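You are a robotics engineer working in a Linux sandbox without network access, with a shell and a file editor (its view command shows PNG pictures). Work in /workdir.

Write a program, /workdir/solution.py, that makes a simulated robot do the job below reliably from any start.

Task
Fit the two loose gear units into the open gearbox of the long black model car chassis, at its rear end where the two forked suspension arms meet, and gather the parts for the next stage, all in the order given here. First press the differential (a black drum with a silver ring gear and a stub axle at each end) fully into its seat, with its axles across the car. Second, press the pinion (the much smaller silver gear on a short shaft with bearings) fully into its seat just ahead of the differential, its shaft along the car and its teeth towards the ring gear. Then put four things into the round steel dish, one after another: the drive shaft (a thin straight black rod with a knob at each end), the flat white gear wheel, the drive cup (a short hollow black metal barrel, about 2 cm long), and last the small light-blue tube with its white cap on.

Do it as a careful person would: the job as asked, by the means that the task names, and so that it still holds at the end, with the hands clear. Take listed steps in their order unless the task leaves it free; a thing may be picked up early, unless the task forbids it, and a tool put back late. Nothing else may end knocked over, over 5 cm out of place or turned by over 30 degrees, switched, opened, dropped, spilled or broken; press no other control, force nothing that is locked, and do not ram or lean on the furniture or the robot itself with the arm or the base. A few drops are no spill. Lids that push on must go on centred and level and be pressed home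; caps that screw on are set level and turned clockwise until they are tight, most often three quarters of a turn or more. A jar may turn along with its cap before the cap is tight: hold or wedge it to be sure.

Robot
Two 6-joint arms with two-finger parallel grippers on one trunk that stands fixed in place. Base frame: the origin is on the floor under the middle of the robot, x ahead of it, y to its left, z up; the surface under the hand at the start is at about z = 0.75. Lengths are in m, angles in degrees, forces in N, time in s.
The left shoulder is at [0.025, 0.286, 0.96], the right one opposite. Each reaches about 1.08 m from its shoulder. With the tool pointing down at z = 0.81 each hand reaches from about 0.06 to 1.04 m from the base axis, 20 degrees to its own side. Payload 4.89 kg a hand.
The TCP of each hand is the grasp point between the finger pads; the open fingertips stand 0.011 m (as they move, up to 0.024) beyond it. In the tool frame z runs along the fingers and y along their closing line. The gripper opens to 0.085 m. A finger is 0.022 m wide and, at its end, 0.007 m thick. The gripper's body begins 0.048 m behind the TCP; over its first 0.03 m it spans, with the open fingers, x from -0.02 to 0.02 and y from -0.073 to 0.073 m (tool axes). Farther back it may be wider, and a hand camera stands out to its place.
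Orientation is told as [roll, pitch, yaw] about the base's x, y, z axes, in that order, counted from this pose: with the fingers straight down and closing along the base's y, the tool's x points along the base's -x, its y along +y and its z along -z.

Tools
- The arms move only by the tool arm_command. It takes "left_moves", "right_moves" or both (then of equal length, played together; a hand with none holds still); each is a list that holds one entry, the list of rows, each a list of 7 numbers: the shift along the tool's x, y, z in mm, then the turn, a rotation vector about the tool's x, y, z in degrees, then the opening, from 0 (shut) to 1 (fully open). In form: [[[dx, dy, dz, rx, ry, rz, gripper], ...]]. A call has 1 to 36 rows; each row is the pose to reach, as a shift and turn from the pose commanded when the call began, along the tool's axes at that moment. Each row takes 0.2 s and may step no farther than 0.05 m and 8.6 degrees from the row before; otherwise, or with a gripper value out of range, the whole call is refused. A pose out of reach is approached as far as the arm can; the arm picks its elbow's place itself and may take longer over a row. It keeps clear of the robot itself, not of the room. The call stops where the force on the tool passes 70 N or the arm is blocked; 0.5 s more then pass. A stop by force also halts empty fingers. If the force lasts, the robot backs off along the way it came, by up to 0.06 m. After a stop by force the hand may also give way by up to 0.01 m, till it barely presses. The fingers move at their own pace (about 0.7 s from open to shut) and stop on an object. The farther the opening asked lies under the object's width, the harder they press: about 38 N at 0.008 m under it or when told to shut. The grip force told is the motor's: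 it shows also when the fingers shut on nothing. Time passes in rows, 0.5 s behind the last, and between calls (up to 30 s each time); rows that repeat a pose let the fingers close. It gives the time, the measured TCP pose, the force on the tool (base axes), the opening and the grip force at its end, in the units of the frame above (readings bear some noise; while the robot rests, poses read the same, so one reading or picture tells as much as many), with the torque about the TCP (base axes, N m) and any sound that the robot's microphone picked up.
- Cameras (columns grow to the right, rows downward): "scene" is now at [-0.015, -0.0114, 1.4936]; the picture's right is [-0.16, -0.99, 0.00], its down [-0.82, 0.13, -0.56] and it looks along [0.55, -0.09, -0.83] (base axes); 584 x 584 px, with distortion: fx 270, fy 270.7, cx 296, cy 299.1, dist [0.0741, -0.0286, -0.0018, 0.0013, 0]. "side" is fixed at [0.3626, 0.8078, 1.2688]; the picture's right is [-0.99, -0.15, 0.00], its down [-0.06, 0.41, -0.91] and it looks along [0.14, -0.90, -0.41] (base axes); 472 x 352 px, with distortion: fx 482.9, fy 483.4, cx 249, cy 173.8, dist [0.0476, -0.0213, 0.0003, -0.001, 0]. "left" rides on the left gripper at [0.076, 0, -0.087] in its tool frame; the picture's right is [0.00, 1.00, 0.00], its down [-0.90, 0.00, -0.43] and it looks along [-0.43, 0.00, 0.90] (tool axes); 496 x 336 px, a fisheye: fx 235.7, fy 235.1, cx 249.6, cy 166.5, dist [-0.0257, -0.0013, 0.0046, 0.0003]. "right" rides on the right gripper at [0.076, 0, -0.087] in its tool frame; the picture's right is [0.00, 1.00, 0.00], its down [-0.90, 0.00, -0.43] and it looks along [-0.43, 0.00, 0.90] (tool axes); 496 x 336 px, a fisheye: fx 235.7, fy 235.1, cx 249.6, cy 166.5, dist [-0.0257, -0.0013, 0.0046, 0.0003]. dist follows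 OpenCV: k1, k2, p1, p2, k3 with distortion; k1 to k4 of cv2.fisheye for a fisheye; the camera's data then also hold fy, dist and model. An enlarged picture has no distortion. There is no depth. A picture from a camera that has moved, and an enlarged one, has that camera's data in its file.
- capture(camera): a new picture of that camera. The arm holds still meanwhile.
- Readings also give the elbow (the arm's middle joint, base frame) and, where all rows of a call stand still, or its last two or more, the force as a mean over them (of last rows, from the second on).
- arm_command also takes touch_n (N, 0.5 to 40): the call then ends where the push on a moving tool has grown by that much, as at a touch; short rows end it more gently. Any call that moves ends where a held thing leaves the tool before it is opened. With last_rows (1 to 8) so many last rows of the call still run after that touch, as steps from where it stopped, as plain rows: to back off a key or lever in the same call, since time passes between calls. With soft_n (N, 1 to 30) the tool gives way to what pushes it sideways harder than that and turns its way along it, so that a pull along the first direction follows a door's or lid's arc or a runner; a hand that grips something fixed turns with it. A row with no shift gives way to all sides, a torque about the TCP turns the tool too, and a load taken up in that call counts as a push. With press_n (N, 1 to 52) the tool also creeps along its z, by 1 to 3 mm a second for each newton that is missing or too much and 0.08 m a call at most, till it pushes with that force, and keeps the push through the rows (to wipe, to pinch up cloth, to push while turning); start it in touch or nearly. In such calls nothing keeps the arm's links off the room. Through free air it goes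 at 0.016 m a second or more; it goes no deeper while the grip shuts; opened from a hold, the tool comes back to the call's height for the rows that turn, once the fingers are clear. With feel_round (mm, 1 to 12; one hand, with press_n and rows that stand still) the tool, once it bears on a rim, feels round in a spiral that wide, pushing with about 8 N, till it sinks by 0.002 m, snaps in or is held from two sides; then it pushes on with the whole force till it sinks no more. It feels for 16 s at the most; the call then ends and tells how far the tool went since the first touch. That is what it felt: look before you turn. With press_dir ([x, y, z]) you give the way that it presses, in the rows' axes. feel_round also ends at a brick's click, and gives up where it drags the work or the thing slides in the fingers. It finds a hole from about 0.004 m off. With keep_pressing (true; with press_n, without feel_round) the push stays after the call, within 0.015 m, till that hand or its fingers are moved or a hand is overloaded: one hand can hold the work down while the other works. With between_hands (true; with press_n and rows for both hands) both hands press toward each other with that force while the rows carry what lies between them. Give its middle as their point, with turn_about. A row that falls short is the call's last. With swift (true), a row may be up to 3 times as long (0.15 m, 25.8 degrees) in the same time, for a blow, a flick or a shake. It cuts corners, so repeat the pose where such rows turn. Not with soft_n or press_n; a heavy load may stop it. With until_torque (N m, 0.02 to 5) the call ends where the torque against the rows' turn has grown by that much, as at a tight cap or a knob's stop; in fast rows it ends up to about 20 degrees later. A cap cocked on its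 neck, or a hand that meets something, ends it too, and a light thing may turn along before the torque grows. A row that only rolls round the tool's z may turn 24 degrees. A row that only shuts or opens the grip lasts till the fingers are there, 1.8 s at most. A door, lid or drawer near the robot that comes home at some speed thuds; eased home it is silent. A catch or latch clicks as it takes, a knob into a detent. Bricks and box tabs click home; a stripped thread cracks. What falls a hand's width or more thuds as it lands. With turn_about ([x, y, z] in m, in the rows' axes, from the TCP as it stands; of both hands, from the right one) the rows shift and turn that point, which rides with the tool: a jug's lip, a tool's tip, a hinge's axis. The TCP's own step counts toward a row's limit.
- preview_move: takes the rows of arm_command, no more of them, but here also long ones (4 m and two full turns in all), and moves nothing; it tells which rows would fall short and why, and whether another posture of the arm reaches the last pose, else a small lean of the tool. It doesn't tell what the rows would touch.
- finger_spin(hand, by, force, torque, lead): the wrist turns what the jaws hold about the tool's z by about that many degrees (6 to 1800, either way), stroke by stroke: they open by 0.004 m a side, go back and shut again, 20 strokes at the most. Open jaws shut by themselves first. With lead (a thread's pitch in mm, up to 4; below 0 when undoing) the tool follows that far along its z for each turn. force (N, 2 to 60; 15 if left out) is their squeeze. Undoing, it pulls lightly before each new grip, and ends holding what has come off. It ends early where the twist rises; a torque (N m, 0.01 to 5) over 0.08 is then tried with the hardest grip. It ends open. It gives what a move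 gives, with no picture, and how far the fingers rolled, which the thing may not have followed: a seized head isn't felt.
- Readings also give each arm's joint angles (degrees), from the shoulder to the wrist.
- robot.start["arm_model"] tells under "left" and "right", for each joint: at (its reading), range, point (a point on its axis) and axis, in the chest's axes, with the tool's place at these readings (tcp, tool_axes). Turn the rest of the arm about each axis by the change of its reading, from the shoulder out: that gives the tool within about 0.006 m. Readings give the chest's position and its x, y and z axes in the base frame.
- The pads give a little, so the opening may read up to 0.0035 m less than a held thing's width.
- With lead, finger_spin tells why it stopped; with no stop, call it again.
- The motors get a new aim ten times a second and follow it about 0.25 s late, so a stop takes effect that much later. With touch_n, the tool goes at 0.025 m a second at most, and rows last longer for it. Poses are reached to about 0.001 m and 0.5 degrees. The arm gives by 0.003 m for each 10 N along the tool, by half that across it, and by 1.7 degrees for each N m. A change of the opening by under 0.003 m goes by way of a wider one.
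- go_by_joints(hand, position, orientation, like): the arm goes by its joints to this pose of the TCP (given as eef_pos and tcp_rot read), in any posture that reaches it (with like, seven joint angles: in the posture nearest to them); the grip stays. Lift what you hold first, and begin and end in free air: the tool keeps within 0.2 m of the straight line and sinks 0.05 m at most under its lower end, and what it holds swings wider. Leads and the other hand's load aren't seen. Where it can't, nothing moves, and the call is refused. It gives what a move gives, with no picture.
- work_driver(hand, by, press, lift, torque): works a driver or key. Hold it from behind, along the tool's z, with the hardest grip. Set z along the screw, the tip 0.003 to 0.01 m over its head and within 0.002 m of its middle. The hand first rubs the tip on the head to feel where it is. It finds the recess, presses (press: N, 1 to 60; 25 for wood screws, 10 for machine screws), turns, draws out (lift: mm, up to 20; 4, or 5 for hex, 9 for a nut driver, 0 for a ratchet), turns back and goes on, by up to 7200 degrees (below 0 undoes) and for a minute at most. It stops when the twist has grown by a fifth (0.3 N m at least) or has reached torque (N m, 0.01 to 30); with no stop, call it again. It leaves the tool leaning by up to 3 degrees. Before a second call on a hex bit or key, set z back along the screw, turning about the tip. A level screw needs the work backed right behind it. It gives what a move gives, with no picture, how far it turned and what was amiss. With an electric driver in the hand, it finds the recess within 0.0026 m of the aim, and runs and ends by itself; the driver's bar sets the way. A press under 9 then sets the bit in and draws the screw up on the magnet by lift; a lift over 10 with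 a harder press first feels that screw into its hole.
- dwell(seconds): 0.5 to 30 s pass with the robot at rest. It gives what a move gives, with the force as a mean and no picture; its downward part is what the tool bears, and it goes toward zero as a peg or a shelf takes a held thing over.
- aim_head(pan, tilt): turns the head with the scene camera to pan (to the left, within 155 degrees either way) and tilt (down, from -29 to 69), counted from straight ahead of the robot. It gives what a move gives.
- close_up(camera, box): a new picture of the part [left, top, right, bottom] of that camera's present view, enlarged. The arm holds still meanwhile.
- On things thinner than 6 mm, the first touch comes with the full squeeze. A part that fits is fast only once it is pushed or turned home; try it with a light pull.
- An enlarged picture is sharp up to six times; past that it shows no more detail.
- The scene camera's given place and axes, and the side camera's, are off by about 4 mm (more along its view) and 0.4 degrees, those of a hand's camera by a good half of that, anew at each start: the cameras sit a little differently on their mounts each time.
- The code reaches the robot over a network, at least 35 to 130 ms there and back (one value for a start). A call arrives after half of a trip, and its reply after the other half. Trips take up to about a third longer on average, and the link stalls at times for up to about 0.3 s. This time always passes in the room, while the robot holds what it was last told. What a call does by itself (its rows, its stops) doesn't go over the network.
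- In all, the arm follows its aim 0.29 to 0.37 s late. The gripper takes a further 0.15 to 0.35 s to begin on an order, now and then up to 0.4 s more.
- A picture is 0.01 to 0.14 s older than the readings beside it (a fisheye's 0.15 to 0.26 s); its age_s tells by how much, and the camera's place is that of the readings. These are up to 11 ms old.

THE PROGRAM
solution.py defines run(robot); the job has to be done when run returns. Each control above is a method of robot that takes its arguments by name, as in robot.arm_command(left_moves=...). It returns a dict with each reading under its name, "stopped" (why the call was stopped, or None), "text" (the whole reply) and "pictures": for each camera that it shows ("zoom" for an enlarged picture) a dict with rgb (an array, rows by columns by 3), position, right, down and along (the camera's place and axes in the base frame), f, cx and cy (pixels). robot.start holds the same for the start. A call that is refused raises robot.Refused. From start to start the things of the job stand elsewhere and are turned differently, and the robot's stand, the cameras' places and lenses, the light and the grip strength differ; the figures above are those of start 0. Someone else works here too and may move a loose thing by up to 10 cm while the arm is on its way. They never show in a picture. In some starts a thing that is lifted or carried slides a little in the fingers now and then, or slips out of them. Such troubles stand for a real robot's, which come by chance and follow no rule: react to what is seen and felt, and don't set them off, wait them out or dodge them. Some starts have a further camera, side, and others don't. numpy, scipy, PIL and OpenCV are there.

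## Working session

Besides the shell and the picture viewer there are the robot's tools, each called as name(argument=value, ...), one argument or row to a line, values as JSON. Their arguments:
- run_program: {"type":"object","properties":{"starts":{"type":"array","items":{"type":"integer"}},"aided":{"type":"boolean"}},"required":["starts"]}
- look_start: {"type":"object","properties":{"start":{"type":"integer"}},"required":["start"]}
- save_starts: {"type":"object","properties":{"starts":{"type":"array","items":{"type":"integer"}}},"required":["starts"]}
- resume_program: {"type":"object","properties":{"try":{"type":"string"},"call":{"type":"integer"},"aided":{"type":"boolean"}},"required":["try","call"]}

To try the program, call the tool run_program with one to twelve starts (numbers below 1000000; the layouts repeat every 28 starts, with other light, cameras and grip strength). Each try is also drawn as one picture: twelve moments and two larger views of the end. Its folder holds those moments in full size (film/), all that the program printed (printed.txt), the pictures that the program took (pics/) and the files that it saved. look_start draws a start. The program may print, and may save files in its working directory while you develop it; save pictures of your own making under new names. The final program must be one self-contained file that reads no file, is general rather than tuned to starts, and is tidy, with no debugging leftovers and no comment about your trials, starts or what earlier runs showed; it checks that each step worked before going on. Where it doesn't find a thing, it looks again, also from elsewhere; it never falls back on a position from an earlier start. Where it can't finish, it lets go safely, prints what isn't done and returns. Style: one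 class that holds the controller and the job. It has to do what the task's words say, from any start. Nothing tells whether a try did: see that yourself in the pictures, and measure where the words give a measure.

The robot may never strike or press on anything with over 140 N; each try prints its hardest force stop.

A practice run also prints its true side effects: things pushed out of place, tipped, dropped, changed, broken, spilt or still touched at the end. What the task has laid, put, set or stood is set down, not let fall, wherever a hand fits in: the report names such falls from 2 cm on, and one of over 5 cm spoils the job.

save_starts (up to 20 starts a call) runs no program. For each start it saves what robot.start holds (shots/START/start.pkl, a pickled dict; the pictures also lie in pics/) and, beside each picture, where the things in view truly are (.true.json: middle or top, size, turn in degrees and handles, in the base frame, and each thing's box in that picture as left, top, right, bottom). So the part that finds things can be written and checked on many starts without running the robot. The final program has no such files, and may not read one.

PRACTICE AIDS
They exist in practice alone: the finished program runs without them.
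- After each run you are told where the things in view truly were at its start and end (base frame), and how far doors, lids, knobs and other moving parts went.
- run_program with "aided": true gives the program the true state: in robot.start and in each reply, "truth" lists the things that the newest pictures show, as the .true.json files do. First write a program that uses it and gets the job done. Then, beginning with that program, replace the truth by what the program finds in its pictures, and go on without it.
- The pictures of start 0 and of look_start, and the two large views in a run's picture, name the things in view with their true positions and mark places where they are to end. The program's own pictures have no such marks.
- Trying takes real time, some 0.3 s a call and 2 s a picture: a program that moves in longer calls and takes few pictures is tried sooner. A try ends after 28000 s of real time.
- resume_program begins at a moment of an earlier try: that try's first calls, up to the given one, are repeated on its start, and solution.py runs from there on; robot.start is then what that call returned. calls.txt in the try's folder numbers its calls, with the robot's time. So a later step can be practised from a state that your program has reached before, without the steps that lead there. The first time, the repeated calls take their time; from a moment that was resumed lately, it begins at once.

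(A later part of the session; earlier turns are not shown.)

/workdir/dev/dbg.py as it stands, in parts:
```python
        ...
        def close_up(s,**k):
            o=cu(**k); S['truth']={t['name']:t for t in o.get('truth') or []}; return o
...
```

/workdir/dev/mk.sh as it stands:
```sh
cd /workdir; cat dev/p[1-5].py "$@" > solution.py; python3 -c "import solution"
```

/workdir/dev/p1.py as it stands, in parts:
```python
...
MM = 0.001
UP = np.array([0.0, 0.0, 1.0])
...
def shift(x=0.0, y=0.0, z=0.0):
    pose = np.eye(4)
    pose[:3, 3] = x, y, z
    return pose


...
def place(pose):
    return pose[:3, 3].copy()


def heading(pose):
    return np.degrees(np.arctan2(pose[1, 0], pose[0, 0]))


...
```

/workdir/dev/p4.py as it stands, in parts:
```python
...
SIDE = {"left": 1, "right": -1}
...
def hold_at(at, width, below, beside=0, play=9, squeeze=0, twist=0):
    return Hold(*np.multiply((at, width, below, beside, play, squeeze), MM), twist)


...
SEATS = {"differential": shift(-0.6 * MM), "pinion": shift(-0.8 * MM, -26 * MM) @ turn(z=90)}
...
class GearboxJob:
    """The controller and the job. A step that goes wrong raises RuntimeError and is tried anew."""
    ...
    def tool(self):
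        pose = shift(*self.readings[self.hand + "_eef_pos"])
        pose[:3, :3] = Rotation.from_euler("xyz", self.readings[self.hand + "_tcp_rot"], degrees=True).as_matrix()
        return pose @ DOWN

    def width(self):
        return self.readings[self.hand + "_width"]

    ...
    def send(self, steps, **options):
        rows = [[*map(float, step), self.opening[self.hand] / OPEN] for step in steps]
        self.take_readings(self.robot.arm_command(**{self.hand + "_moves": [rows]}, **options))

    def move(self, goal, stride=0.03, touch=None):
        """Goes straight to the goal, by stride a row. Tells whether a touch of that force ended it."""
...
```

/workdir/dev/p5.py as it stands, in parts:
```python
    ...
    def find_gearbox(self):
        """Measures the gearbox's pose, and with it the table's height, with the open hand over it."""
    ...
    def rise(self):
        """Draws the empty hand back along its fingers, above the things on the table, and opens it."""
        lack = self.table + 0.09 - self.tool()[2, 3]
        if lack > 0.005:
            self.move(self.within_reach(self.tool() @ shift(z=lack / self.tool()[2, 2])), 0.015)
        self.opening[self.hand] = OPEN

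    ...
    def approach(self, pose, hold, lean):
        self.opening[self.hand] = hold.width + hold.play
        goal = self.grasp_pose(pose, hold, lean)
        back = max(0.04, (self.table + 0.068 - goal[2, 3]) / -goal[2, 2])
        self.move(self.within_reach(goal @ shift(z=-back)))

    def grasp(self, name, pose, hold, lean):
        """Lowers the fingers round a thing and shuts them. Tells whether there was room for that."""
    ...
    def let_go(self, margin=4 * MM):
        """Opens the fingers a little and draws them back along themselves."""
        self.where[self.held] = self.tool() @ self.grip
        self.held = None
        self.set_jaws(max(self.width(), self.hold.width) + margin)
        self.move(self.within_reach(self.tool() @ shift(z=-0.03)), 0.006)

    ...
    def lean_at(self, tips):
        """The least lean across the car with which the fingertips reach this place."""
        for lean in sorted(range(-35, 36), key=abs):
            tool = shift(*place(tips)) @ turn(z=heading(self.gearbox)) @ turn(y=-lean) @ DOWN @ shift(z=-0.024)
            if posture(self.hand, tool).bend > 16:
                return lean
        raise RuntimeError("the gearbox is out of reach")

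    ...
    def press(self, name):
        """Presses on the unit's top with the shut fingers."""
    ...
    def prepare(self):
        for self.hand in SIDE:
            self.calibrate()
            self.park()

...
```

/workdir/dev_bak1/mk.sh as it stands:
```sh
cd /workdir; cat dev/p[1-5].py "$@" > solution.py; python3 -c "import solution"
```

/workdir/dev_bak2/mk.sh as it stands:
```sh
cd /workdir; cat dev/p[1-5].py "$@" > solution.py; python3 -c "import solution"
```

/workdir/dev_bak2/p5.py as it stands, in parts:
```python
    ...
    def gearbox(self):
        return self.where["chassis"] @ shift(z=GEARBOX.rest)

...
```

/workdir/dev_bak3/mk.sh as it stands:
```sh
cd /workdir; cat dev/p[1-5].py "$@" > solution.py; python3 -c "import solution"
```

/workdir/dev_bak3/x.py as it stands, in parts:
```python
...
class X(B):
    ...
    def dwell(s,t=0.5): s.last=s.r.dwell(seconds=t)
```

```bash
cd /workdir && sed -n 480,957p solution.py
```

```text
            if count <= 36:
                return False

    def settle(self, goal, stride=0.03, within=(0.6, 0.6, 0.8)):
        """Goes to the goal and corrects till the fingertips are that near (mm, along the tool's axes)."""
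        for _ in range(8):
            self.move(goal, stride)
            miss = inverse(goal) @ self.tool()
            at_tips = np.abs(carried(miss, 0.02 * UP) - 0.02 * UP)
            if np.all(at_tips < np.multiply(within, MM)) and length(rotation_vector(miss)) < 0.6:
                return

    def set_jaws(self, width):
        self.opening[self.hand] = width
        self.send(np.zeros((3, 6)))

    # ------------------------------------------------------------ looking

    def close_up(self, camera, point, radius):
        """An enlarged picture of a ball round a point that is given in the camera's axes."""
        whole = self.robot.start["pictures"][camera]
        across = np.cross(point, [0, 1, 0])
        upright = np.cross(point, across)
        rim = point + radius * (np.outer(CIRCLE.real, across / length(across))
                                + np.outer(CIRCLE.imag, upright / length(upright)))
        angles = np.arctan2(length(rim[:, :2]), rim[:, 2])
        spread = angles if whole.get("model") == "fisheye" else np.tan(angles)
        pixels = whole["f"] * rim[:, :2] * (spread / length(rim[:, :2]))[:, None] + [whole["cx"], whole["cy"]]
        size = np.array(whole["rgb"].shape[1::-1])
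        half = np.clip(np.ptp(pixels, axis=0).max(), size[0] / 6, size[1]) / 2
        middle = np.clip((pixels.min(axis=0) + pixels.max(axis=0)) / 2, half, size - half)
        box = [float(value) for value in (*(middle - half), *(middle + half))]
        picture = self.robot.close_up(camera=camera, box=box)["pictures"]["zoom"]
        pose = shift(*picture["position"])
        pose[:3, :3] = np.transpose([picture["right"], picture["down"], picture["along"]])
        lens = [[picture["f"], 0, picture["cx"] - 0.5], [0, picture["f"], picture["cy"] - 0.5], [0, 0, 1]]
        return View(picture["rgb"], pose, np.array(lens))

    def look(self, point, radius):
        """The hand camera's view of a ball round a point, once the arm is at rest."""
        self.take_readings(self.robot.dwell(seconds=0.5))
        camera = self.tool() @ self.mount.get(self.hand, MOUNT)
        screens = fingers(self.width())
        if self.held:
            screens += [carried(self.grip, corners) for corners, _ in SHAPES[self.held].pieces]
        view = self.close_up(self.hand, carried(inverse(camera), point), radius)
        return view._replace(pose=camera, screens=[carried(self.tool(), corners) for corners in screens])

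    def calibrate(self):
        """Finds how the camera sits on this hand from where it sees the open fingers' pads."""
        for x, y in ((0.36, 0.42), (0.38, 0.30), (0.45, 0.20), (0.34, 0.52)):
            self.move(shift(x, y * SIDE[self.hand], self.table + 0.1) @ DOWN, 0.045)
            view = self.look(place(self.tool()), 0.06)._replace(pose=MOUNT, screens=())
            fits = [fit(pads(OPEN), shift(z=z), [view], (5, 5, 5, 0, 0, 0), reach=8 * MM) for z in (-0.005, 0, 0.005)]
            rough = max(fits, key=lambda found: found[1])[0]
            pose, seen = fit(pads(OPEN), rough, [view], (2, 2, 2, 0.3, 0.3, 0.3), reach=MM)
            if seen > 0.85:
                self.mount[self.hand] = inverse(pose) @ MOUNT
                return
        raise RuntimeError("the %s camera doesn't see its fingers" % self.hand)

    def survey(self, pan):
        """The head camera's wide view of the table, with the arms out of the way."""
        self.park()
        self.robot.aim_head(pan=pan, tilt=50)
        self.take_readings(self.robot.dwell(seconds=0.5))
        return self.close_up("scene", UP, 0.6)

    def spot(self, name):
        """The likeliest poses of a loose thing in the head camera's enlarged pictures."""
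        if not self.tiles:
            head = inverse(self.survey(-5).pose)
            for centre in [(x, y) for y in (-0.07, -0.4, 0.26) for x in (0.38, 0.8)]:
                self.tiles[centre] = self.close_up("scene", carried(head, [*centre, self.table]), 0.23)
        return distinct([entry for centre, view in self.tiles.items()
                         for entry in search(SHAPES[name], view, centre, self.table, 0.26)], 0.4)

    def glance(self, name, centre):
        """The likeliest poses of a thing in a hand camera's wide view of the table round a place."""
        if not self.hover(centre):
            return []
        return distinct(search(SHAPES[name], self.look(centre, 0.15), centre, self.table, 0.13), 0.5)

    def trace(self, name, centre, radius):
        """Scored poses, from views from two sides, of a thing that may have fallen from the hand near a place."""
        shape = SHAPES[name]
        if name not in self.home or shape.flat:
            return []
        centre = np.array([centre[0], centre[1], self.table + shape.rest + 0.013])
        views = [self.look(centre, radius + extent(shape) + 0.008) for yaw in (0, 90) if self.hover(centre, yaw)]
        return search_tumbled(shape, views, centre, radius)

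    def leads(self, name):
        """Where to look for a thing: where it was, round about there, and then all over the table."""
        for pose in [self.where[name]] if name in self.where else self.spot(name)[:1]:
            yield pose
            yield from self.glance(name, place(pose))
            yield from distinct(self.trace(name, place(pose), 0.09), 0.45)
        self.tiles = {}
        yield from self.spot(name)
        for x in (0.4, 0.62, 0.84):
            for y in (-0.3, -0.1, 0.1, 0.3):
                yield from self.glance(name, np.array([x, y, self.table]))

    def examine(self, name, guess):
        """The pose of the thing if it lies flat at that place, on the table or in the dish."""
        shape, area = SHAPES[name], (place(guess), self.table, 0.025)
        inside = name != "dish" and self.in_dish(guess)
        if inside:
            area = place(self.where["dish"]), self.table + DISH_FLOOR, 0.035
        if not self.hover(area[0]):
            return None
        pose, score = search(shape, self.look(area[0], area[2] + extent(shape)), *area, free=not inside)[0]
        return pose if score > shape.proof - (0.15 if inside else 0.05) else None

    def recognise(self, name, guess):
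        """The pose of the thing if it lies at that place, flat or tumbled."""
        flat = self.examine(name, guess)
        if flat is not None and self.in_dish(flat):
            return flat
        for pose, score in self.trace(name, place(guess if flat is None else flat), 0.012)[:1]:
            if score > SHAPES[name].proof and (flat is None or length(place(pose) - place(flat)) > 3 * MM):
                return pose
        return flat

    def find(self, name):
        """Looks for a loose thing and gives its pose."""
        for guess in chain(self.leads(name), self.leads(name)):
            pose = self.recognise(name, guess)
            if pose is not None:
                self.where[name] = pose
                return pose
        raise LookupError("the %s is nowhere in sight" % name)

    def in_dish(self, pose):
        return "dish" in self.where and length((place(pose) - place(self.where["dish"]))[:2]) < 0.04

    def sight_gearbox(self, guess):
        """The gearbox's pose as the hand's camera sees it near the guess, or None."""
        yaws = heading(guess) + np.array([0, -2, 2, -4, 4, -6, 6])
        pose = search(GEARBOX, self.look(place(guess), 0.06), place(guess), self.table, 0.035, yaws, free=False)[0][0]
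        slack = (3, 3, 0.1, 0, 0, 1) if self.held else (3, 3, 3, 0, 0, 3)
        pose, seen = fit(GEARBOX, pose, [self.look(place(pose), 0.038)], slack)
        return pose if seen > 0.72 else None

    def find_gearbox(self):
        """Measures the gearbox's pose, and with it the table's height, with the open hand over it."""
        def guesses():
            if self.gearbox is not None:
                yield self.gearbox
            for pan in (-8, -30, 15):
                found = search(SHAPES["chassis"], self.survey(pan), carried(turn(z=pan), [0.6, 0, 0]), self.table, 0.5)
                yield from (pose @ shift(z=GEARBOX.rest) for pose in distinct(found, 0.45))

        for guess in guesses():
            for twist in (0, 90 * np.sign(wrap(-heading(guess)))):
                pose = self.sight_gearbox(guess) if self.hover(place(guess), heading(guess) + twist, 0.09) else None
                if pose is not None:
                    self.gearbox, self.table = pose, pose[2, 3] - GEARBOX.rest
                    return
        raise RuntimeError("the gearbox is not in sight")

    # ------------------------------------------------------------ handling

    def choose_hand(self, *points):
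        """Changes hands where the other one reaches these places with more ease."""
        def distance(hand):
            return max(posture(hand, shift(*point) @ DOWN).radius for point in points)

        nearer = min(SIDE, key=distance)
        if nearer != self.hand and distance(self.hand) > 0.62:
            self.park()
            self.hand = nearer

    def within_reach(self, tool, bend=20):
        """The pose, leaned about the fingertips so that the elbow keeps that bend and the arm isn't cramped."""
        tips = carried(tool, 0.024 * UP)
        bearing = np.radians(posture(self.hand, tool).bearing)
        for lean in sorted(range(-35, 46), key=abs):
            leaned = shift(*tips) @ turn(lean * np.sin(bearing), -lean * np.cos(bearing)) @ shift(*-tips) @ tool
            arm = posture(self.hand, leaned)
            if arm.bend > bend and arm.radius > 0.29:
                return leaned
        raise RuntimeError("a place is out of the %s hand's reach" % self.hand)

    def rise(self):
        """Draws the empty hand back along its fingers, above the things on the table, and opens it."""
        lack = self.table + 0.09 - self.tool()[2, 3]
        if lack > 0.005:
            self.move(self.within_reach(self.tool() @ shift(z=lack / self.tool()[2, 2])), 0.015)
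        self.opening[self.hand] = OPEN

    def park(self):
        self.rise()
        self.move(shift(0.42, 0.56 * SIDE[self.hand], self.table + 0.25) @ DOWN, 0.045)

    def hover(self, point, yaw=0.0, height=0.11):
        """Brings an open hand over a place. Tells whether one reaches it."""
        tool = shift(point[0], point[1], self.table + height) @ turn(z=yaw) @ DOWN
        if point[0] < 0.2 or not 0.17 < min(posture(hand, tool).radius for hand in SIDE) < 1.05:
            return False
        self.choose_hand(point)
        self.rise()
        self.move(self.within_reach(tool))
        return True

    def grasp_pose(self, pose, hold, lean):
        """The tool's pose for a hold on a thing, leaning by so much along the thing's axis. It gives way,
        first sideways and then upwards, to keep the corners of the shut fingertips off the table."""
        def lack(tool):
            side = hold.width / 2 / MM + 7
            corners = block((-11, 11), (-side, side), (fingertip(hold.width) / MM,))
            return max(self.table + 0.8 * MM - carried(tool, corners)[:, 2].min(), 0.0)

        goal = self.within_reach(pose @ shift(hold.at) @ turn(y=-lean) @ shift(hold.beside, 0, -hold.below)
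                                 @ turn(z=hold.twist) @ DOWN @ shift(z=-fingertip(hold.width)))
        goal = goal @ shift(np.clip(50 * goal[2, 0] * lack(goal), -7 * MM, 7 * MM))
        return shift(z=lack(goal)) @ goal

    def approach(self, pose, hold, lean):
        self.opening[self.hand] = hold.width + hold.play
        goal = self.grasp_pose(pose, hold, lean)
        back = max(0.04, (self.table + 0.068 - goal[2, 3]) / -goal[2, 2])
        self.move(self.within_reach(goal @ shift(z=-back)))

    def grasp(self, name, pose, hold, lean):
        """Lowers the fingers round a thing and shuts them. Tells whether there was room for that."""
        goal, start = self.grasp_pose(pose, hold, lean), self.tool()
        touched = self.move(goal @ shift(z=-0.014), 0.004, touch=3)
        if not touched:
            self.settle(goal @ shift(z=-0.014), 0.01, (1, 1, 2))
            touched = self.move(goal, 0.0015, touch=3)
        if touched:
            if self.tool()[2, 3] - goal[2, 3] > hold.below - 0.8 * MM:
                self.move(start, 0.008)
                return False
            goal[2, 3] = self.tool()[2, 3] + 0.7 * MM
        self.settle(goal, within=(0.7, 0.7, 0.5))
        self.set_jaws(hold.squeeze)
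        self.home.setdefault(name, pose)
        if not 0.7 * hold.width < self.width() < hold.width + 4 * MM:
            self.set_jaws(hold.width + hold.play)
            raise RuntimeError("the fingers missed the %s" % name)
        self.held, self.hold, self.grip = name, hold, inverse(self.tool()) @ pose
        if not hold.twist:      # the pads centre and square what they grip
            self.grip = shift(self.grip[0, 3], 0, self.grip[2, 3]) @ turn(y=180 + slope(self.grip))
        return True

    def pick(self, name, lean=0.0):
        """Takes a thing from where it lies. Tells whether it is held in the usual way."""
        shape, pose, (usual, *others) = SHAPES[name], self.where[name], HOLDS[name]
        askew = wrap(posture(self.hand, pose @ DOWN).bearing - heading(pose))
        pose = pose @ turn(z=shape.period * np.round(askew / shape.period))
        if abs(pose[2, 3] - self.table - shape.rest) < 1.5 * MM and abs(slope(pose) - shape.slope) < 0.1:
            self.approach(pose, usual, lean)
            view = self.look(place(pose), extent(shape) + 0.012)
            pose, seen = fit(shape, pose, [view], (5, 5, 0.3, 0, 0, 5 * (shape.period > 1)))
            if seen < shape.proof:
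                raise RuntimeError("the %s has moved" % name)
            self.grasp(name, pose, usual, lean)
        for hold in others:
            if not self.held:
                self.approach(pose, hold, -slope(pose))
                self.grasp(name, pose, hold, -slope(pose))
        if not self.held:
            raise RuntimeError("there is no room for the fingers at the %s" % name)
        self.move(self.within_reach(shift(z=0.033) @ self.tool()), 0.008)
        return self.hold is usual

    def let_go(self, margin=4 * MM):
        """Opens the fingers a little and draws them back along themselves."""
        self.where[self.held] = self.tool() @ self.grip
        self.held = None
        self.set_jaws(max(self.width(), self.hold.width) + margin)
        self.move(self.within_reach(self.tool() @ shift(z=-0.03)), 0.006)

    def laying_pose(self, spot, floor):
        """The tool's pose that lays the held thing on a floor at a spot, as flat as the wrist allows."""
        shape = SHAPES[self.held]
        tool = lying(shape, *place(spot)[:2], floor, heading(spot)) @ inverse(self.grip)
        lean = attitude(self.hand, tool)[3:6]
        centre = place(tool @ self.grip)
        return shift(*centre) @ turn(*-lean * max(0, 1 - 30 / max(length(lean), 1))) @ shift(*-centre) @ tool

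    def set_down(self, goal):
        """Lowers the held thing from above the tool's goal till it touches, and lets it go."""
        self.move(shift(z=-4 * MM) @ goal, 0.0015, touch=2)
        self.let_go()

    def put_back(self):
        """Lays the held thing on the table where it lay at first."""
        goal = self.within_reach(self.laying_pose(self.home[self.held], self.table))
        height = max(self.tool()[2, 3], self.table + 0.085)
        for pose in (self.tool(), goal):
            self.move(self.within_reach(shift(z=height - pose[2, 3]) @ pose), 0.015)
        self.move(shift(z=0.025) @ goal, 0.01)
        self.set_down(goal)

    def recover(self):
        """Ends with the hand empty and clear."""
        self.tiles = {}
        while self.held:
            self.take_readings(self.robot.dwell(seconds=2))
            if self.width() < self.hold.squeeze + 0.8 * MM:
                lost = self.tool() @ self.grip      # a moving hand stops well past the place of a fall
                back = place(self.where[self.held]) - place(lost)
                self.where[self.held] = shift(*back * 0.05 / max(length(back), 0.05)) @ lost
                self.held = None
                break
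            try:
                self.put_back()
            except RuntimeError:
                if "left the tool" not in self.readings["text"]:
                    raise
        self.rise()

    # ------------------------------------------------------------ the gear units

    def seat(self, name):
        """Takes one gear unit a step towards its seat, from wherever it is."""
        if self.snapped:
            return
        self.find_gearbox()
        off = inverse(self.gearbox @ SEATS[name]) @ self.find(name)
        self.choose_hand(place(self.where[name]), place(self.gearbox))
        lean = self.lean_at(self.gearbox @ SEATS[name] @ shift(HOLDS[name][0].at, 0, 0.022))
        if np.all(np.abs(place(off)) < np.multiply((5, 2, 3), MM)) and off[0, 0] > 0.99:
            self.work_home(name, off[0, 3])
        elif self.pick(name, lean if name == "differential" else 0.0):
            self.insert(name, SEATS[name] @ turn(x=0.0 if name == "differential" else -lean))
        else:
            raise RuntimeError("the %s needs a better hold" % name)
        self.press(name)
        if not self.snapped:
            raise RuntimeError("the %s hasn't snapped in" % name)

    def lean_at(self, tips):
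        """The least lean across the car with which the fingertips reach this place."""
        for lean in sorted(range(-35, 36), key=abs):
            tool = shift(*place(tips)) @ turn(z=heading(self.gearbox)) @ turn(y=-lean) @ DOWN @ shift(z=-0.024)
            if posture(self.hand, tool).bend > 16:
                return lean
        raise RuntimeError("the gearbox is out of reach")

    def insert(self, name, seat):
        """Carries the held unit over its seat, checks both, lowers it in and lets it go."""
        def tool_at(height):
            return self.within_reach(shift(z=height) @ self.gearbox @ seat @ inverse(self.grip), 12)

        over = shift(*0.6 * (place(self.gearbox) - place(self.gearbox @ seat))) @ tool_at(0.025)
        self.move(shift(*(place(self.tool()) - place(over))[:2]) @ over, 0.01)
        self.move(over, 0.02)
        pose = self.sight_gearbox(self.gearbox)
        if pose is None or length(place(pose) - place(self.gearbox)) > 0.012:
            raise RuntimeError("the chassis has moved")
        self.gearbox = pose
        self.move(tool_at(0.024), 0.004)
        self.check_grip()
        self.settle(tool_at(0.018 if name == "differential" else 0.013), 0.004, (0.4, 0.5, 1))
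        if not self.move(tool_at(0.009), 0.001, touch=2):
            self.settle(tool_at(0.009), within=(0.5, 0.6, 1))
            self.move(tool_at(0), 0.0005, touch=2)
        if self.tool()[2, 3] > tool_at(0.01)[2, 3]:
            raise RuntimeError("the %s doesn't enter the gearbox" % name)
        self.let_go(7 * MM)

    def check_grip(self):
        """Measures how the held unit has slid or tipped between the pads."""
        shape = SHAPES[self.held]._replace(backdrop=BACKDROP)
        view = self.look(place(self.tool() @ self.grip), 0.038)
        view = view._replace(pose=self.mount[self.hand], screens=fingers(self.width()))
        slack = (2, 0.3, 2, 0, 8 if self.held == "differential" else 0, 0.5)
        pose, seen = max((fit(shape, self.grip @ turn(y=tip), [view], slack) for tip in (0, slack[4], -slack[4])),
                         key=lambda found: found[1])
        sight = place(pose) - place(view.pose)
        slide = place(pose) - place(self.grip)
        slide -= sight * (slide @ sight) / (sight @ sight)      # one picture tells little about depth
        tip = rotation_vector(inverse(self.grip) @ pose)[1]
        if seen < 0.5 or length(slide) > 2 * MM or abs(tip) > 10:
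            raise RuntimeError("the %s has slid in the fingers" % self.held)
        self.grip = shift(*slide) @ self.grip @ turn(y=tip)

    def press(self, name):
        """Presses on the unit's top with the shut fingers."""
        along, top = (-9 * MM, 12 * MM) if name == "differential" else (-6 * MM, 5.8 * MM)
        tips = self.gearbox @ SEATS[name] @ shift(along, 0, top)
        goal = (shift(*place(tips)) @ turn(z=heading(self.gearbox)) @ turn(y=-self.lean_at(tips @ shift(z=0.015)))
                @ turn(z=heading(SEATS[name])) @ DOWN @ shift(z=-fingertip(0)))
        self.set_jaws(0)
        self.settle(shift(z=0.009) @ goal, 0.005, (1, 1, 2))
        self.move(shift(z=-0.006) @ goal, 0.0005, touch=9)
        self.move(self.within_reach(self.tool() @ shift(z=-0.02)), 0.005)

    def work_home(self, name, along):
        """Holds a unit that lies loose in its seat, so far along its axis, by the shaft, and presses and rocks
        it by turns. The bearings roll on a little along the seat's walls each time, till they snap in."""
        pose = self.gearbox @ SEATS[name] @ shift(min(along, 0))
        self.approach(pose, STUBS[name], 0.0)
        if not self.grasp(name, pose, STUBS[name], 0.0):
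            raise RuntimeError("there is no room for the fingers at the %s" % name)
        axes = self.tool()[:3, :3].T @ pose[:3, :3]
        pressing = (-1.8, -3.6, -3.6, 0)        # a harder push on the shaft would lever the unit out
        centring = [(0, 0, 1.5)] + [(-along / MM, 0, up) for up in (1.5, *pressing)]
        rocking = [(0, 1.2, 0), (0, 1.2, 1.4), (0, -1.2, 1.4), (0, -1.2, 0)] + [(0, 0, up) for up in pressing]
        for path in [centring] + 16 * [rocking]:
            self.send([[*axes @ step, 0, 0, 0] for step in np.repeat(path, 2, axis=0)])
            if self.snapped or self.readings["stopped"] or self.width() < 0.7 * self.hold.width:
                break
        else:
            self.snapped |= self.resists_pull()
        self.let_go()

    def resists_pull(self):
        """Lifts the held unit a little and tells whether the chassis hangs on it."""
        start = self.tool()
        self.move(shift(z=3 * MM) @ start, 0.001)
        load = -np.mean([self.robot.dwell(seconds=2)[self.hand + "_wrist_force"][2] for _ in range(5)])
        self.move(start, 0.001)
        return bool(load > 2)

    # ------------------------------------------------------------ the dish

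    def gather(self, name):
        """Lays one thing in its own spot in the dish."""
        centre = place(self.find("dish"))
        if self.in_dish(self.find(name)):
            return
        self.choose_hand(place(self.where[name]), centre)
        self.pick(name)
        spot = shift(*centre) @ DISH_SPOTS[name]
        if abs(wrap(heading(spot) - posture(self.hand, spot @ DOWN).bearing)) > 90:
            spot = spot @ turn(z=180)
        goal = self.within_reach(self.laying_pose(spot, self.table + DISH_FLOOR))
        self.move(shift(z=0.029) @ goal, 0.02)
        pose, score = search(SHAPES["dish"], self.look(centre, 0.08), centre, self.table, 0.03, free=False)[0]
        if score < 0.55 or length(place(pose) - centre) > 0.011:
            raise RuntimeError("the dish has moved")
        self.settle(shift(z=0.024) @ goal, 0.01, (1, 1, 2))
        self.set_down(goal)
        if not self.in_dish(self.find(name)):
            raise RuntimeError("the %s is not in the dish" % name)

    # ------------------------------------------------------------ the job

    def prepare(self):
        for self.hand in SIDE:
            self.calibrate()
            self.park()

    def attempt(self, step, name):
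        self.snapped = False
        for _ in range(TRIES):
            try:
                step(name)
                return
            except (RuntimeError, self.robot.Refused) as trouble:
                print("Trying again:", trouble)
                self.recover()
        raise RuntimeError("too many tries")

    def run(self):
        steps = [(self.seat, name) for name in SEATS] + [(self.gather, name) for name in DISH_SPOTS]
        try:
            self.prepare()
            while steps:
                self.attempt(*steps[0])
                steps.pop(0)
        except (RuntimeError, LookupError, self.robot.Refused) as trouble:
            print("Not done: %s (%s)" % (", ".join(name for _, name in steps), trouble))
        try:
            self.recover()
            self.park()
        except (RuntimeError, self.robot.Refused) as trouble:
            print("The %s hand isn't parked (%s)" % (self.hand, trouble))


def run(robot):
    GearboxJob(robot).run()
```

```bash
cd /workdir && ls runs | tail -40; ls runs/067_start582; cat runs/067_start582/printed.txt; wc -l runs/067_start582/calls.txt; cut -c1-160 runs/067_start582/calls.txt | sed -n 20,110p
```

```text
064_start425
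064_start426
064_start427
064_start428
064_start429
064_start430
064_start431
064_start432
064_start433
064_start444
064_start447
065_start428
066_start428
066_start435
067_start560
067_start561
067_start562
067_start563
067_start568
067_start574
067_start575
067_start576
067_start578
067_start580
067_start582
067_start586
068_start560
069_start561
070_start562
071_start563
072_start568
073_start574
074_start575
075_start576
076_start578
077_start580
078_start582
079_start586
080_start582
081_start563
calls.txt
film
film.png
pics
printed.txt
solution.py
211 runs/067_start582/calls.txt
20 34.5 s aim_head
21 35.7 s dwell
22 35.8 s close_up
23 36.1 s close_up
24 36.2 s close_up
25 36.4 s close_up
26 36.5 s close_up
27 36.7 s close_up
28 36.8 s close_up
29 56.4 s arm_command
30 61.7 s arm_command
31 62.8 s dwell
32 63.0 s close_up
33 67.4 s arm_command
34 73.2 s arm_command
35 74.4 s dwell
36 74.6 s close_up
37 77.5 s arm_command
38 78.9 s arm_command
39 82.2 s arm_command
40 83.6 s arm_command
41 85.5 s arm_command
42 87.7 s arm_command
43 89.5 s arm_command
44 93.7 s arm_command
45 94.9 s dwell
46 95.0 s close_up
47 96.6 s dwell
48 96.7 s close_up
49 98.2 s arm_command
50 99.3 s dwell
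51 99.5 s close_up
52 101.3 s arm_command
53 104.3 s arm_command
54 105.8 s arm_command
55 108.8 s arm_command
56 110.7 s arm_command
57 112.9 s arm_command
58 115.0 s arm_command
59 117.0 s arm_command
60 124.2 s arm_command
61 126.2 s arm_command
62 127.6 s arm_command
63 129.1 s arm_command
64 130.2 s dwell
65 130.3 s close_up
66 131.8 s dwell
67 131.9 s close_up
68 142.8 s arm_command
69 143.9 s dwell
70 144.1 s close_up
71 148.9 s arm_command
72 150.1 s dwell
73 150.2 s close_up
74 152.9 s arm_command
75 154.3 s arm_command
76 157.6 s arm_command
77 159.0 s arm_command
78 160.9 s arm_command
79 163.1 s arm_command
80 165.1 s arm_command
81 169.4 s arm_command
82 170.5 s dwell
83 170.7 s close_up
84 172.0 s dwell
85 172.2 s close_up
86 174.4 s arm_command
87 175.6 s dwell
88 175.7 s close_up
89 177.7 s arm_command
90 179.9 s arm_command
91 181.3 s arm_command
92 183.8 s arm_command
93 185.6 s arm_command
94 187.9 s arm_command
95 189.7 s arm_command
96 191.7 s arm_command
97 198.4 s arm_command
98 200.7 s arm_command
99 205.8 s arm_command
100 210.8 s arm_command
101 216.1 s arm_command
102 217.2 s dwell
103 217.3 s close_up
104 227.9 s arm_command
105 229.0 s dwell
106 229.1 s close_up
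107 231.8 s arm_command
108 232.9 s dwell
109 233.0 s close_up
110 235.9 s arm_command
```

```bash
cd /workdir && for d in runs/078* runs/080* runs/081*; do echo $d; cat $d/printed.txt; done; cat dev/e_insp3.py; cat dev/insp_core.py
```

```text
runs/078_start582
INSPECT left | differential [ 1.1 -0.1  0.6] tilt0 | pinion [-0.   0.   0.6] tilt0 | re-press differential: silent | re-press pinion: silent | pinion at 3mm: 0.3N, then press: snap | differential at 3mm: 0.3N, then press: silent
runs/080_start582
True 0.0mm -0.5N w10.0 diff z0.782 t0 ch z0.766 t0 | -0.1mm -0.4N w10.0 diff z0.782 t0 ch z0.766 t0 | 1.3mm -0.3N w10.0 diff z0.783 t0 ch z0.766 t0 | 1.1mm -0.1N w10.0 diff z0.783 t0 ch z0.766 t0 | 1.7mm 0.3N w10.0 diff z0.784 t0 ch z0.766 t0 | 2.5mm 1.2N w10.0 diff z0.785 t0 ch z0.766 t0 | 3.4mm 0.8N w10.0 diff z0.785 t4 ch z0.766 t0 | 3.4mm 0.9N w10.0 diff z0.785 t2 ch z0.766 t0
runs/081_start563
True 0.0mm 0.2N w10.0 diff z0.782 t0 ch z0.766 t0 | -0.1mm 0.2N w10.0 diff z0.782 t0 ch z0.766 t0 | 0.0mm 2.3N w10.0 diff z0.782 t0 ch z0.766 t0 | 1.8mm 2.2N w10.0 diff z0.783 t1 ch z0.767 t1 | 2.1mm 3.5N w10.0 diff z0.783 t1 ch z0.767 t1 | 3.0mm 3.2N w10.0 diff z0.784 t1 ch z0.768 t1 | 2.8mm 3.4N w10.0 diff z0.784 t2 ch z0.768 t2 | 4.1mm 2.8N w10.0 diff z0.785 t2 ch z0.768 t2


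def run(robot):
    for c in ('scene','left','right'): robot.start.setdefault('pictures',{})[c]=robot.capture(camera=c)['pictures'][c]
    J=GearboxJob(robot); log=open('log.txt','w')
    J.prepare(); J.find_gearbox(); J.gearbox[2,3]=0.7817
    def F(tag):
        r=[robot.dwell(seconds=2) for _ in range(3)]
        f=np.mean([x[J.hand+'_wrist_force'] for x in r],axis=0)
        o=robot.close_up(camera=J.hand,box=[150,120,350,320]); t={x['name']:x for x in o['truth']}
        k={'pinion':'pinion in its bearings'}.get(name,name)
        print(name[0],tag,round(J.tool()[2,3]*1000,1),np.round(f,1),'SNAP'*J.snapped,*([np.round(carried(inverse(pose),t[k]['centre'])*1000),t[k]['tilt']] if k in t else []),file=log,flush=True); J.snapped=False
        return -f[2]
    for name in SEATS:
        pose=J.gearbox@SEATS[name]
        hold=STUBS[name]._replace(below=2.5*MM)
        J.approach(pose,hold,0.0); J.grasp(name,pose,hold,0.0); F('grasp')
        s=J.tool(); up=s[:3,:3].T@UP
        for k in range(1,16):
            J.send([[*up*0.2,0,0,0]]*2)
            if F(k)>1.4 or J.tool()[2,3]-s[2,3]>1.8*MM: break
        J.send([[*up*-0.2*k,0,0,0]]*2); F('back')
        J.let_go(); J.press(name); F('pressed'); J.rise()


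def inspect(J,robot):
    T={}
    if not J.mount: J.prepare()
    J.find_gearbox()
    v=J.look(place(J.gearbox@shift(y=-0.01)),0.045); cv2.imwrite('insp_gearbox.png',v.rgb[...,::-1])
    T={t['name']:t for t in robot.close_up(camera=J.hand,box=[150,120,350,320]).get('truth') or []}
    out=[J.hand]
    for n,k in (('differential','differential'),('pinion','pinion in its bearings')):
        if k in T: out.append(f"{n} {np.round(carried(inverse(J.gearbox@SEATS[n]),T[k]['centre'])*1000,1)} tilt{T[k]['tilt']}")
    for name in SEATS:
        J.snapped=False; J.hover(place(J.gearbox@SEATS[name]),heading(J.gearbox@SEATS[name]),0.09); J.press(name); out.append(f"re-press {name}: {'SNAPPED ONLY NOW' if J.snapped else 'silent'}"); J.rise()
    for name in ('pinion','differential'):
        pose=J.gearbox@SEATS[name]; J.snapped=False
        J.approach(pose,STUBS[name],0.0); ok=J.grasp(name,pose,STUBS[name],0.0)
        s=J.tool(); J.move(shift(z=3*MM)@s,0.001); f=-np.mean([robot.dwell(seconds=2)[J.hand+'_wrist_force'][2] for _ in range(3)])
        J.move(s,0.001); J.let_go(); J.press(name)
        out.append(f"{name} at 3mm: {f:.1f}N, then press: {'snap' if J.snapped else 'silent'}"); J.rise()
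    d=J.find('dish'); J.hover(place(d),0,0.09); v=J.look(place(d),0.06); cv2.imwrite('insp_dish.png',v.rgb[...,::-1])
    print('INSPECT',' | '.join(out))
```

```bash
cd /workdir && cat > dev/e_pull3.py <<'EOF'


def run(robot):
    for c in ('scene','left','right'): robot.start.setdefault('pictures',{})[c]=robot.capture(camera=c)['pictures'][c]
    print('hands',robot.start['left_eef_pos'],robot.start['right_eef_pos'])
    J=GearboxJob(robot); J.prepare(); J.find_gearbox(); name='differential'
    heard=[]
    tr=J.take_readings
    def take(reply):
        tr(reply); heard.extend(l for l in reply['text'].splitlines() if l.startswith('heard'))
    J.take_readings=take
    pose=J.gearbox@SEATS[name]
    hold=hold_at(-7,24,2.0,play=7,squeeze=20.5)
    lean=J.lean_at(pose@shift(hold.at,0,0.022))
    print(J.hand,'gearbox',np.round(place(J.gearbox),4),round(heading(J.gearbox),1),'lean',lean)
    def F(tag):
        f=np.mean([robot.dwell(seconds=2)[J.hand+'_wrist_force'] for _ in range(3)],axis=0)
        T={t['name']:t for t in robot.close_up(camera=J.hand,box=[150,120,350,320]).get('truth') or []}
        d,c=T.get('differential',{}),T.get('model car chassis',{})
        print(tag,f"z{J.tool()[2,3]*1e3:.1f}",np.round(f,1),f"w{J.width()*1e3:.1f} g{J.readings[J.hand+'_finger_force']} diff {d.get('centre')} t{d.get('tilt')} ch {c.get('centre')} t{c.get('tilt')}",heard); heard.clear()
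    J.approach(pose,hold,lean); F('above')
    ok=J.grasp(name,pose,hold,lean); F(f'grasp {ok}')
    if ok:
        s=J.tool()
        for h in (1,2,3,4):
            J.move(shift(z=h*MM)@s,0.0005); F(h)
        J.move(s,0.001); J.let_go(); F('let go')
    J.snapped=False; J.press(name); F('pressed')
EOF
sh dev/mk.sh dev/e_pull3.py && echo built
```

```text
built
```

resume_program(
  try="067_start582",
  call=211,
  aided=true,
)

```text
start 582: the program ran to its end; ended at 535 s after 42 calls; force stops 0; side effects: none; picture: runs/082_start582/film.png
truly, at the start (base frame, m): model car chassis middle [0.943, -0.171, 0.766], turned -179.0 degrees; drive shaft middle [0.47, -0.136, 0.753], turned -34.0 degrees; steel parts dish middle [0.525, -0.004, 0.76], turned -160.0 degrees; spur gear middle [0.45, -0.262, 0.752], turned 117.0 degrees; drive cup middle [0.854, 0.132, 0.756], turned 47.0 degrees; thread lock tube middle [0.779, 0.238, 0.756], turned 39.0 degrees; model rear wing middle [0.79, -0.4, 0.781], turned -6.0 degrees; small screwdriver middle [0.685, 0.314, 0.758], turned 7.0 degrees; 3 mm silver hex key middle [0.662, 0.359, 0.751], turned -10.0 degrees; white cap middle [0.76, 0.261, 0.758], turned 39.0 degrees; gearbox cover middle [0.788, -0.182, 0.761], turned 176.0 degrees; hub carrier middle [0.618, -0.464, 0.766], turned -70.0 degrees; wheel nut middle [0.615, -0.51, 0.78], turned -120.0 degrees; nine volt battery middle [0.769, -0.529, 0.778], turned -90.0 degrees; tester switch middle [0.69, -0.54, 0.78], slid to 0.0 (shut 0.0, open 0.01); tester knob middle [0.72, -0.545, 0.782], turned to 45.0 degrees (shut 0.0, open 135.0)
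truly, at the end (base frame, m): model car chassis middle [0.943, -0.171, 0.766], turned -180.0 degrees; drive shaft middle [0.526, -0.013, 0.758], turned 0.0 degrees; steel parts dish middle [0.525, -0.004, 0.76], turned -160.0 degrees; spur gear middle [0.524, 0.018, 0.756], turned -155.0 degrees; drive cup middle [0.525, -0.033, 0.76], turned 0.0 degrees; thread lock tube middle [0.523, -0.003, 0.76], turned -93.0 degrees; differential middle [0.944, 0.015, 0.782], turned -179.0 degrees; crown gear middle [0.946, 0.015, 0.782], turned to -1.5 degrees (shut 0.0, open 360.0); pinion shaft middle [0.943, -0.01, 0.782], turned to -2.7 degrees (shut 0.0, open 360.0); pinion in its bearings middle [0.943, -0.011, 0.782], turned -178.0 degrees; right suspension arm middle [0.893, 0.019, 0.779], turned to -0.0 degrees (shut 0.0, open 22.0); left suspension arm middle [0.989, 0.018, 0.777], turned to -0.0 degrees (shut 0.0, open 22.0); gearbox cover middle [0.788, -0.182, 0.761], turned 176.0 degrees; model shock absorber middle [0.616, -0.565, 0.757], turned -90.0 degrees; hub carrier middle [0.617, -0.512, 0.766], turned -120.0 degrees; model shock absorber middle [0.616, -0.6, 0.757], turned -90.0 degrees
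truly, parts that move: tester switch slides from 0 (shut) to 10 (open) mm: 0 at the start, 0 to 0 on the way, 0 at the end; tester knob turns from 0 (shut) to 135 (open) degrees: 45 at the start, 45 to 45 on the way, 45 at the end; parts scale tare button slides from 0 (shut) to 2 (open) mm: -0 at the start, -0 to -0 on the way, -0 at the end; shock absorber rod slides from 0 (shut) to 11 (open) mm: -0 at the start, -0 to -0 on the way, -0 at the end; crown gear turns from 0 (shut) to 360 (open) degrees: -0.6 at the start, -1.5 to -0.6 on the way, -1.5 at the end; pinion shaft turns from 0 (shut) to 360 (open) degrees: -0 at the start, -2.7 to -0 on the way, -2.7 at the end; right suspension arm turns from 0 (shut) to 22 (open) degrees: -0 at the start, -0 to -0 on the way, -0 at the end; left suspension arm turns from 0 (shut) to 22 (open) degrees: -0 at the start, -0 to -0 on the way, -0 at the end
hands [0.4225, 0.5609, 1.0014] [0.4218, -0.5617, 0.9978]
left gearbox [0.9429 0.015  0.7815] 0.7 lean 13
above z841.9 [ 0.1 -0.5  0.2] w31.2 g0.2 diff [0.943, 0.015, 0.782] t0 ch [0.943, -0.171, 0.766] t0 []
grasp False z842.1 [ 0.  -0.3 -0.3] w31.2 g0.0 diff [0.943, 0.015, 0.782] t0 ch [0.943, -0.171, 0.766] t0 []
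pressed z835.7 [ 0.5 -0.1  0.4] w0.0 g27.6 diff [0.944, 0.015, 0.782] t0 ch [0.943, -0.171, 0.766] t0 []
```

```bash
cd /workdir && cat > dev/e_pull3.py <<'EOF'


def run(robot):
    for c in ('scene','left','right'): robot.start.setdefault('pictures',{})[c]=robot.capture(camera=c)['pictures'][c]
    print('hands',robot.start['left_eef_pos'],robot.start['right_eef_pos'],[l for l in robot.start['text'].splitlines() if l.startswith('heard')])
    J=GearboxJob(robot)
    for J.hand in SIDE: J.rise()
    J.prepare(); J.find_gearbox(); name='differential'
    heard=[]
    tr=J.take_readings
    def take(reply):
        tr(reply); heard.extend(l for l in reply['text'].splitlines() if l.startswith('heard'))
    J.take_readings=take
    pose=J.gearbox@SEATS[name]
    hold=hold_at(-26,10,2.5,-5,5,squeeze=7.5)
    print(J.hand,'gearbox',np.round(place(J.gearbox),4),round(heading(J.gearbox),1))
    def F(tag):
        f=np.mean([robot.dwell(seconds=2)[J.hand+'_wrist_force'] for _ in range(3)],axis=0)
        T={t['name']:t for t in robot.close_up(camera=J.hand,box=[150,120,350,320]).get('truth') or []}
        d,c=T.get('differential',{}),T.get('model car chassis',{})
        print(tag,np.round(place(J.tool())*1e3,1),np.round(f,1),f"w{J.width()*1e3:.1f} g{J.readings[J.hand+'_finger_force']} diff {d.get('centre')} t{d.get('tilt')} ch {c.get('centre')} t{c.get('tilt')}",heard); heard.clear()
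    sj=J.set_jaws
    def set_jaws(w):
        if w==hold.squeeze: F('before shut')
        sj(w)
    J.set_jaws=set_jaws
    J.approach(pose,hold,0.0); F('above')
    ok=J.grasp(name,pose,hold,0.0); F(f'grasp {ok}')
    if ok:
        s=J.tool(); up=s[:3,:3].T@UP
        for h in range(1,9):
            J.send([[*up*0.5,0,0,0]]*2); F(h*0.5)
        J.send([[*up*-k,0,0,0] for k in (1,2,3,4,4)]); J.let_go(); F('let go')
    J.snapped=False; J.press(name); F('pressed')
EOF
sh dev/mk.sh dev/e_pull3.py && echo built
```

```text
built
```

resume_program(
  try="067_start582",
  call=211,
  aided=true,
)

```text
start 582: the program ran to its end; ended at 632 s after 94 calls; force stops 0; side effects: none; picture: runs/083_start582/film.png
truly, at the start (base frame, m): model car chassis middle [0.943, -0.171, 0.766], turned -179.0 degrees; drive shaft middle [0.47, -0.136, 0.753], turned -34.0 degrees; steel parts dish middle [0.525, -0.004, 0.76], turned -160.0 degrees; spur gear middle [0.45, -0.262, 0.752], turned 117.0 degrees; drive cup middle [0.854, 0.132, 0.756], turned 47.0 degrees; thread lock tube middle [0.779, 0.238, 0.756], turned 39.0 degrees; model rear wing middle [0.79, -0.4, 0.781], turned -6.0 degrees; small screwdriver middle [0.685, 0.314, 0.758], turned 7.0 degrees; 3 mm silver hex key middle [0.662, 0.359, 0.751], turned -10.0 degrees; white cap middle [0.76, 0.261, 0.758], turned 39.0 degrees; gearbox cover middle [0.788, -0.182, 0.761], turned 176.0 degrees; hub carrier middle [0.618, -0.464, 0.766], turned -70.0 degrees; wheel nut middle [0.615, -0.51, 0.78], turned -120.0 degrees; nine volt battery middle [0.769, -0.529, 0.778], turned -90.0 degrees; tester switch middle [0.69, -0.54, 0.78], slid to 0.0 (shut 0.0, open 0.01); tester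 knob middle [0.72, -0.545, 0.782], turned to 45.0 degrees (shut 0.0, open 135.0)
truly, at the end (base frame, m): model car chassis middle [0.943, -0.17, 0.766], turned -179.0 degrees; drive shaft middle [0.526, -0.013, 0.758], turned 0.0 degrees; steel parts dish middle [0.525, -0.004, 0.76], turned -160.0 degrees; spur gear middle [0.524, 0.018, 0.756], turned -155.0 degrees; drive cup middle [0.525, -0.033, 0.76], turned 0.0 degrees; thread lock tube middle [0.523, -0.003, 0.76], turned -93.0 degrees; differential middle [0.942, 0.016, 0.782], turned -179.0 degrees; crown gear middle [0.945, 0.016, 0.782], turned to -4.0 degrees (shut 0.0, open 360.0); pinion shaft middle [0.941, -0.009, 0.782], turned to -10.2 degrees (shut 0.0, open 360.0); pinion in its bearings middle [0.941, -0.01, 0.782], turned -178.0 degrees; right suspension arm middle [0.892, 0.019, 0.779], turned to -0.0 degrees (shut 0.0, open 22.0); left suspension arm middle [0.987, 0.02, 0.777], turned to -0.0 degrees (shut 0.0, open 22.0); gearbox cover middle [0.788, -0.182, 0.761], turned 176.0 degrees; model shock absorber middle [0.616, -0.565, 0.757], turned -90.0 degrees; hub carrier middle [0.617, -0.512, 0.766], turned -120.0 degrees; model shock absorber middle [0.616, -0.6, 0.757], turned -90.0 degrees
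truly, parts that move: tester switch slides from 0 (shut) to 10 (open) mm: 0 at the start, 0 to 0 on the way, 0 at the end; tester knob turns from 0 (shut) to 135 (open) degrees: 45 at the start, 45 to 45 on the way, 45 at the end; parts scale tare button slides from 0 (shut) to 2 (open) mm: -0 at the start, -0 to -0 on the way, -0 at the end; shock absorber rod slides from 0 (shut) to 11 (open) mm: -0 at the start, -0 to -0 on the way, -0 at the end; crown gear turns from 0 (shut) to 360 (open) degrees: -0.6 at the start, -4.1 to 0.6 on the way, -4 at the end; pinion shaft turns from 0 (shut) to 360 (open) degrees: -0 at the start, -10.7 to 3.5 on the way, -10.2 at the end; right suspension arm turns from 0 (shut) to 22 (open) degrees: -0 at the start, -0 to -0 on the way, -0 at the end; left suspension arm turns from 0 (shut) to 22 (open) degrees: -0 at the start, -0 to -0 on the way, -0 at the end
hands [0.4225, 0.5609, 1.0014] [0.4218, -0.5617, 0.9978] []
left gearbox [0.9426 0.0149 0.7815] 0.7
above [903.8  17.1 843.2] [-0.1 -0.1 -0.5] w14.5 g0.1 diff [0.943, 0.015, 0.782] t0 ch [0.943, -0.171, 0.766] t0 []
before shut [908.2  15.5 803. ] [-0.4  0.2 -0.1] w14.8 g0.0 diff [0.942, 0.015, 0.782] t0 ch [0.943, -0.171, 0.766] t0 []
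grasp True [908.3  15.4 803. ] [ 0.2 -0.7  0.4] w9.6 g21.5 diff [0.942, 0.015, 0.782] t0 ch [0.943, -0.171, 0.766] t0 []
0.5 [908.3  15.4 803.2] [ 0.3 -0.1  0.1] w9.6 g22.1 diff [0.942, 0.015, 0.782] t0 ch [0.943, -0.171, 0.766] t0 []
1.0 [908.3  15.4 803.3] [ 1.2 -0.8  0.6] w9.6 g21.9 diff [0.942, 0.015, 0.782] t0 ch [0.943, -0.171, 0.766] t0 []
1.5 [908.2  15.4 803.5] [ 0.9 -0.4 -2.6] w9.6 g22.0 diff [0.941, 0.015, 0.782] t0 ch [0.942, -0.17, 0.766] t0 []
2.0 [907.8  15.5 803.7] [ 0.5  0.3 -2.3] w9.6 g22.2 diff [0.941, 0.015, 0.782] t0 ch [0.942, -0.17, 0.766] t0 []
2.5 [907.8  15.5 803.8] [ 0.1 -0.4 -2.4] w9.6 g21.9 diff [0.941, 0.015, 0.782] t0 ch [0.942, -0.17, 0.766] t0 []
3.0 [908.   15.8 804.9] [ 0.2 -0.4 -3.1] w9.6 g21.8 diff [0.941, 0.016, 0.783] t0 ch [0.942, -0.17, 0.766] t0 []
3.5 [908.5  15.9 804.6] [ 0.  -0.1 -2.9] w9.6 g21.4 diff [0.942, 0.016, 0.782] t1 ch [0.943, -0.17, 0.766] t1 []
4.0 [908.6  15.9 804.9] [ 0.  -0.5 -2.2] w9.6 g21.1 diff [0.942, 0.016, 0.782] t0 ch [0.943, -0.17, 0.766] t0 []
let go [905.3  16.  832.3] [ 0.4 -0.2 -0.3] w14.0 g0.0 diff [0.942, 0.016, 0.782] t0 ch [0.943, -0.17, 0.766] t0 []
pressed [923.1  15.3 835.4] [-0.2  0.2  0.6] w0.1 g29.1 diff [0.942, 0.016, 0.782] t0 ch [0.943, -0.17, 0.766] t0 []
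```

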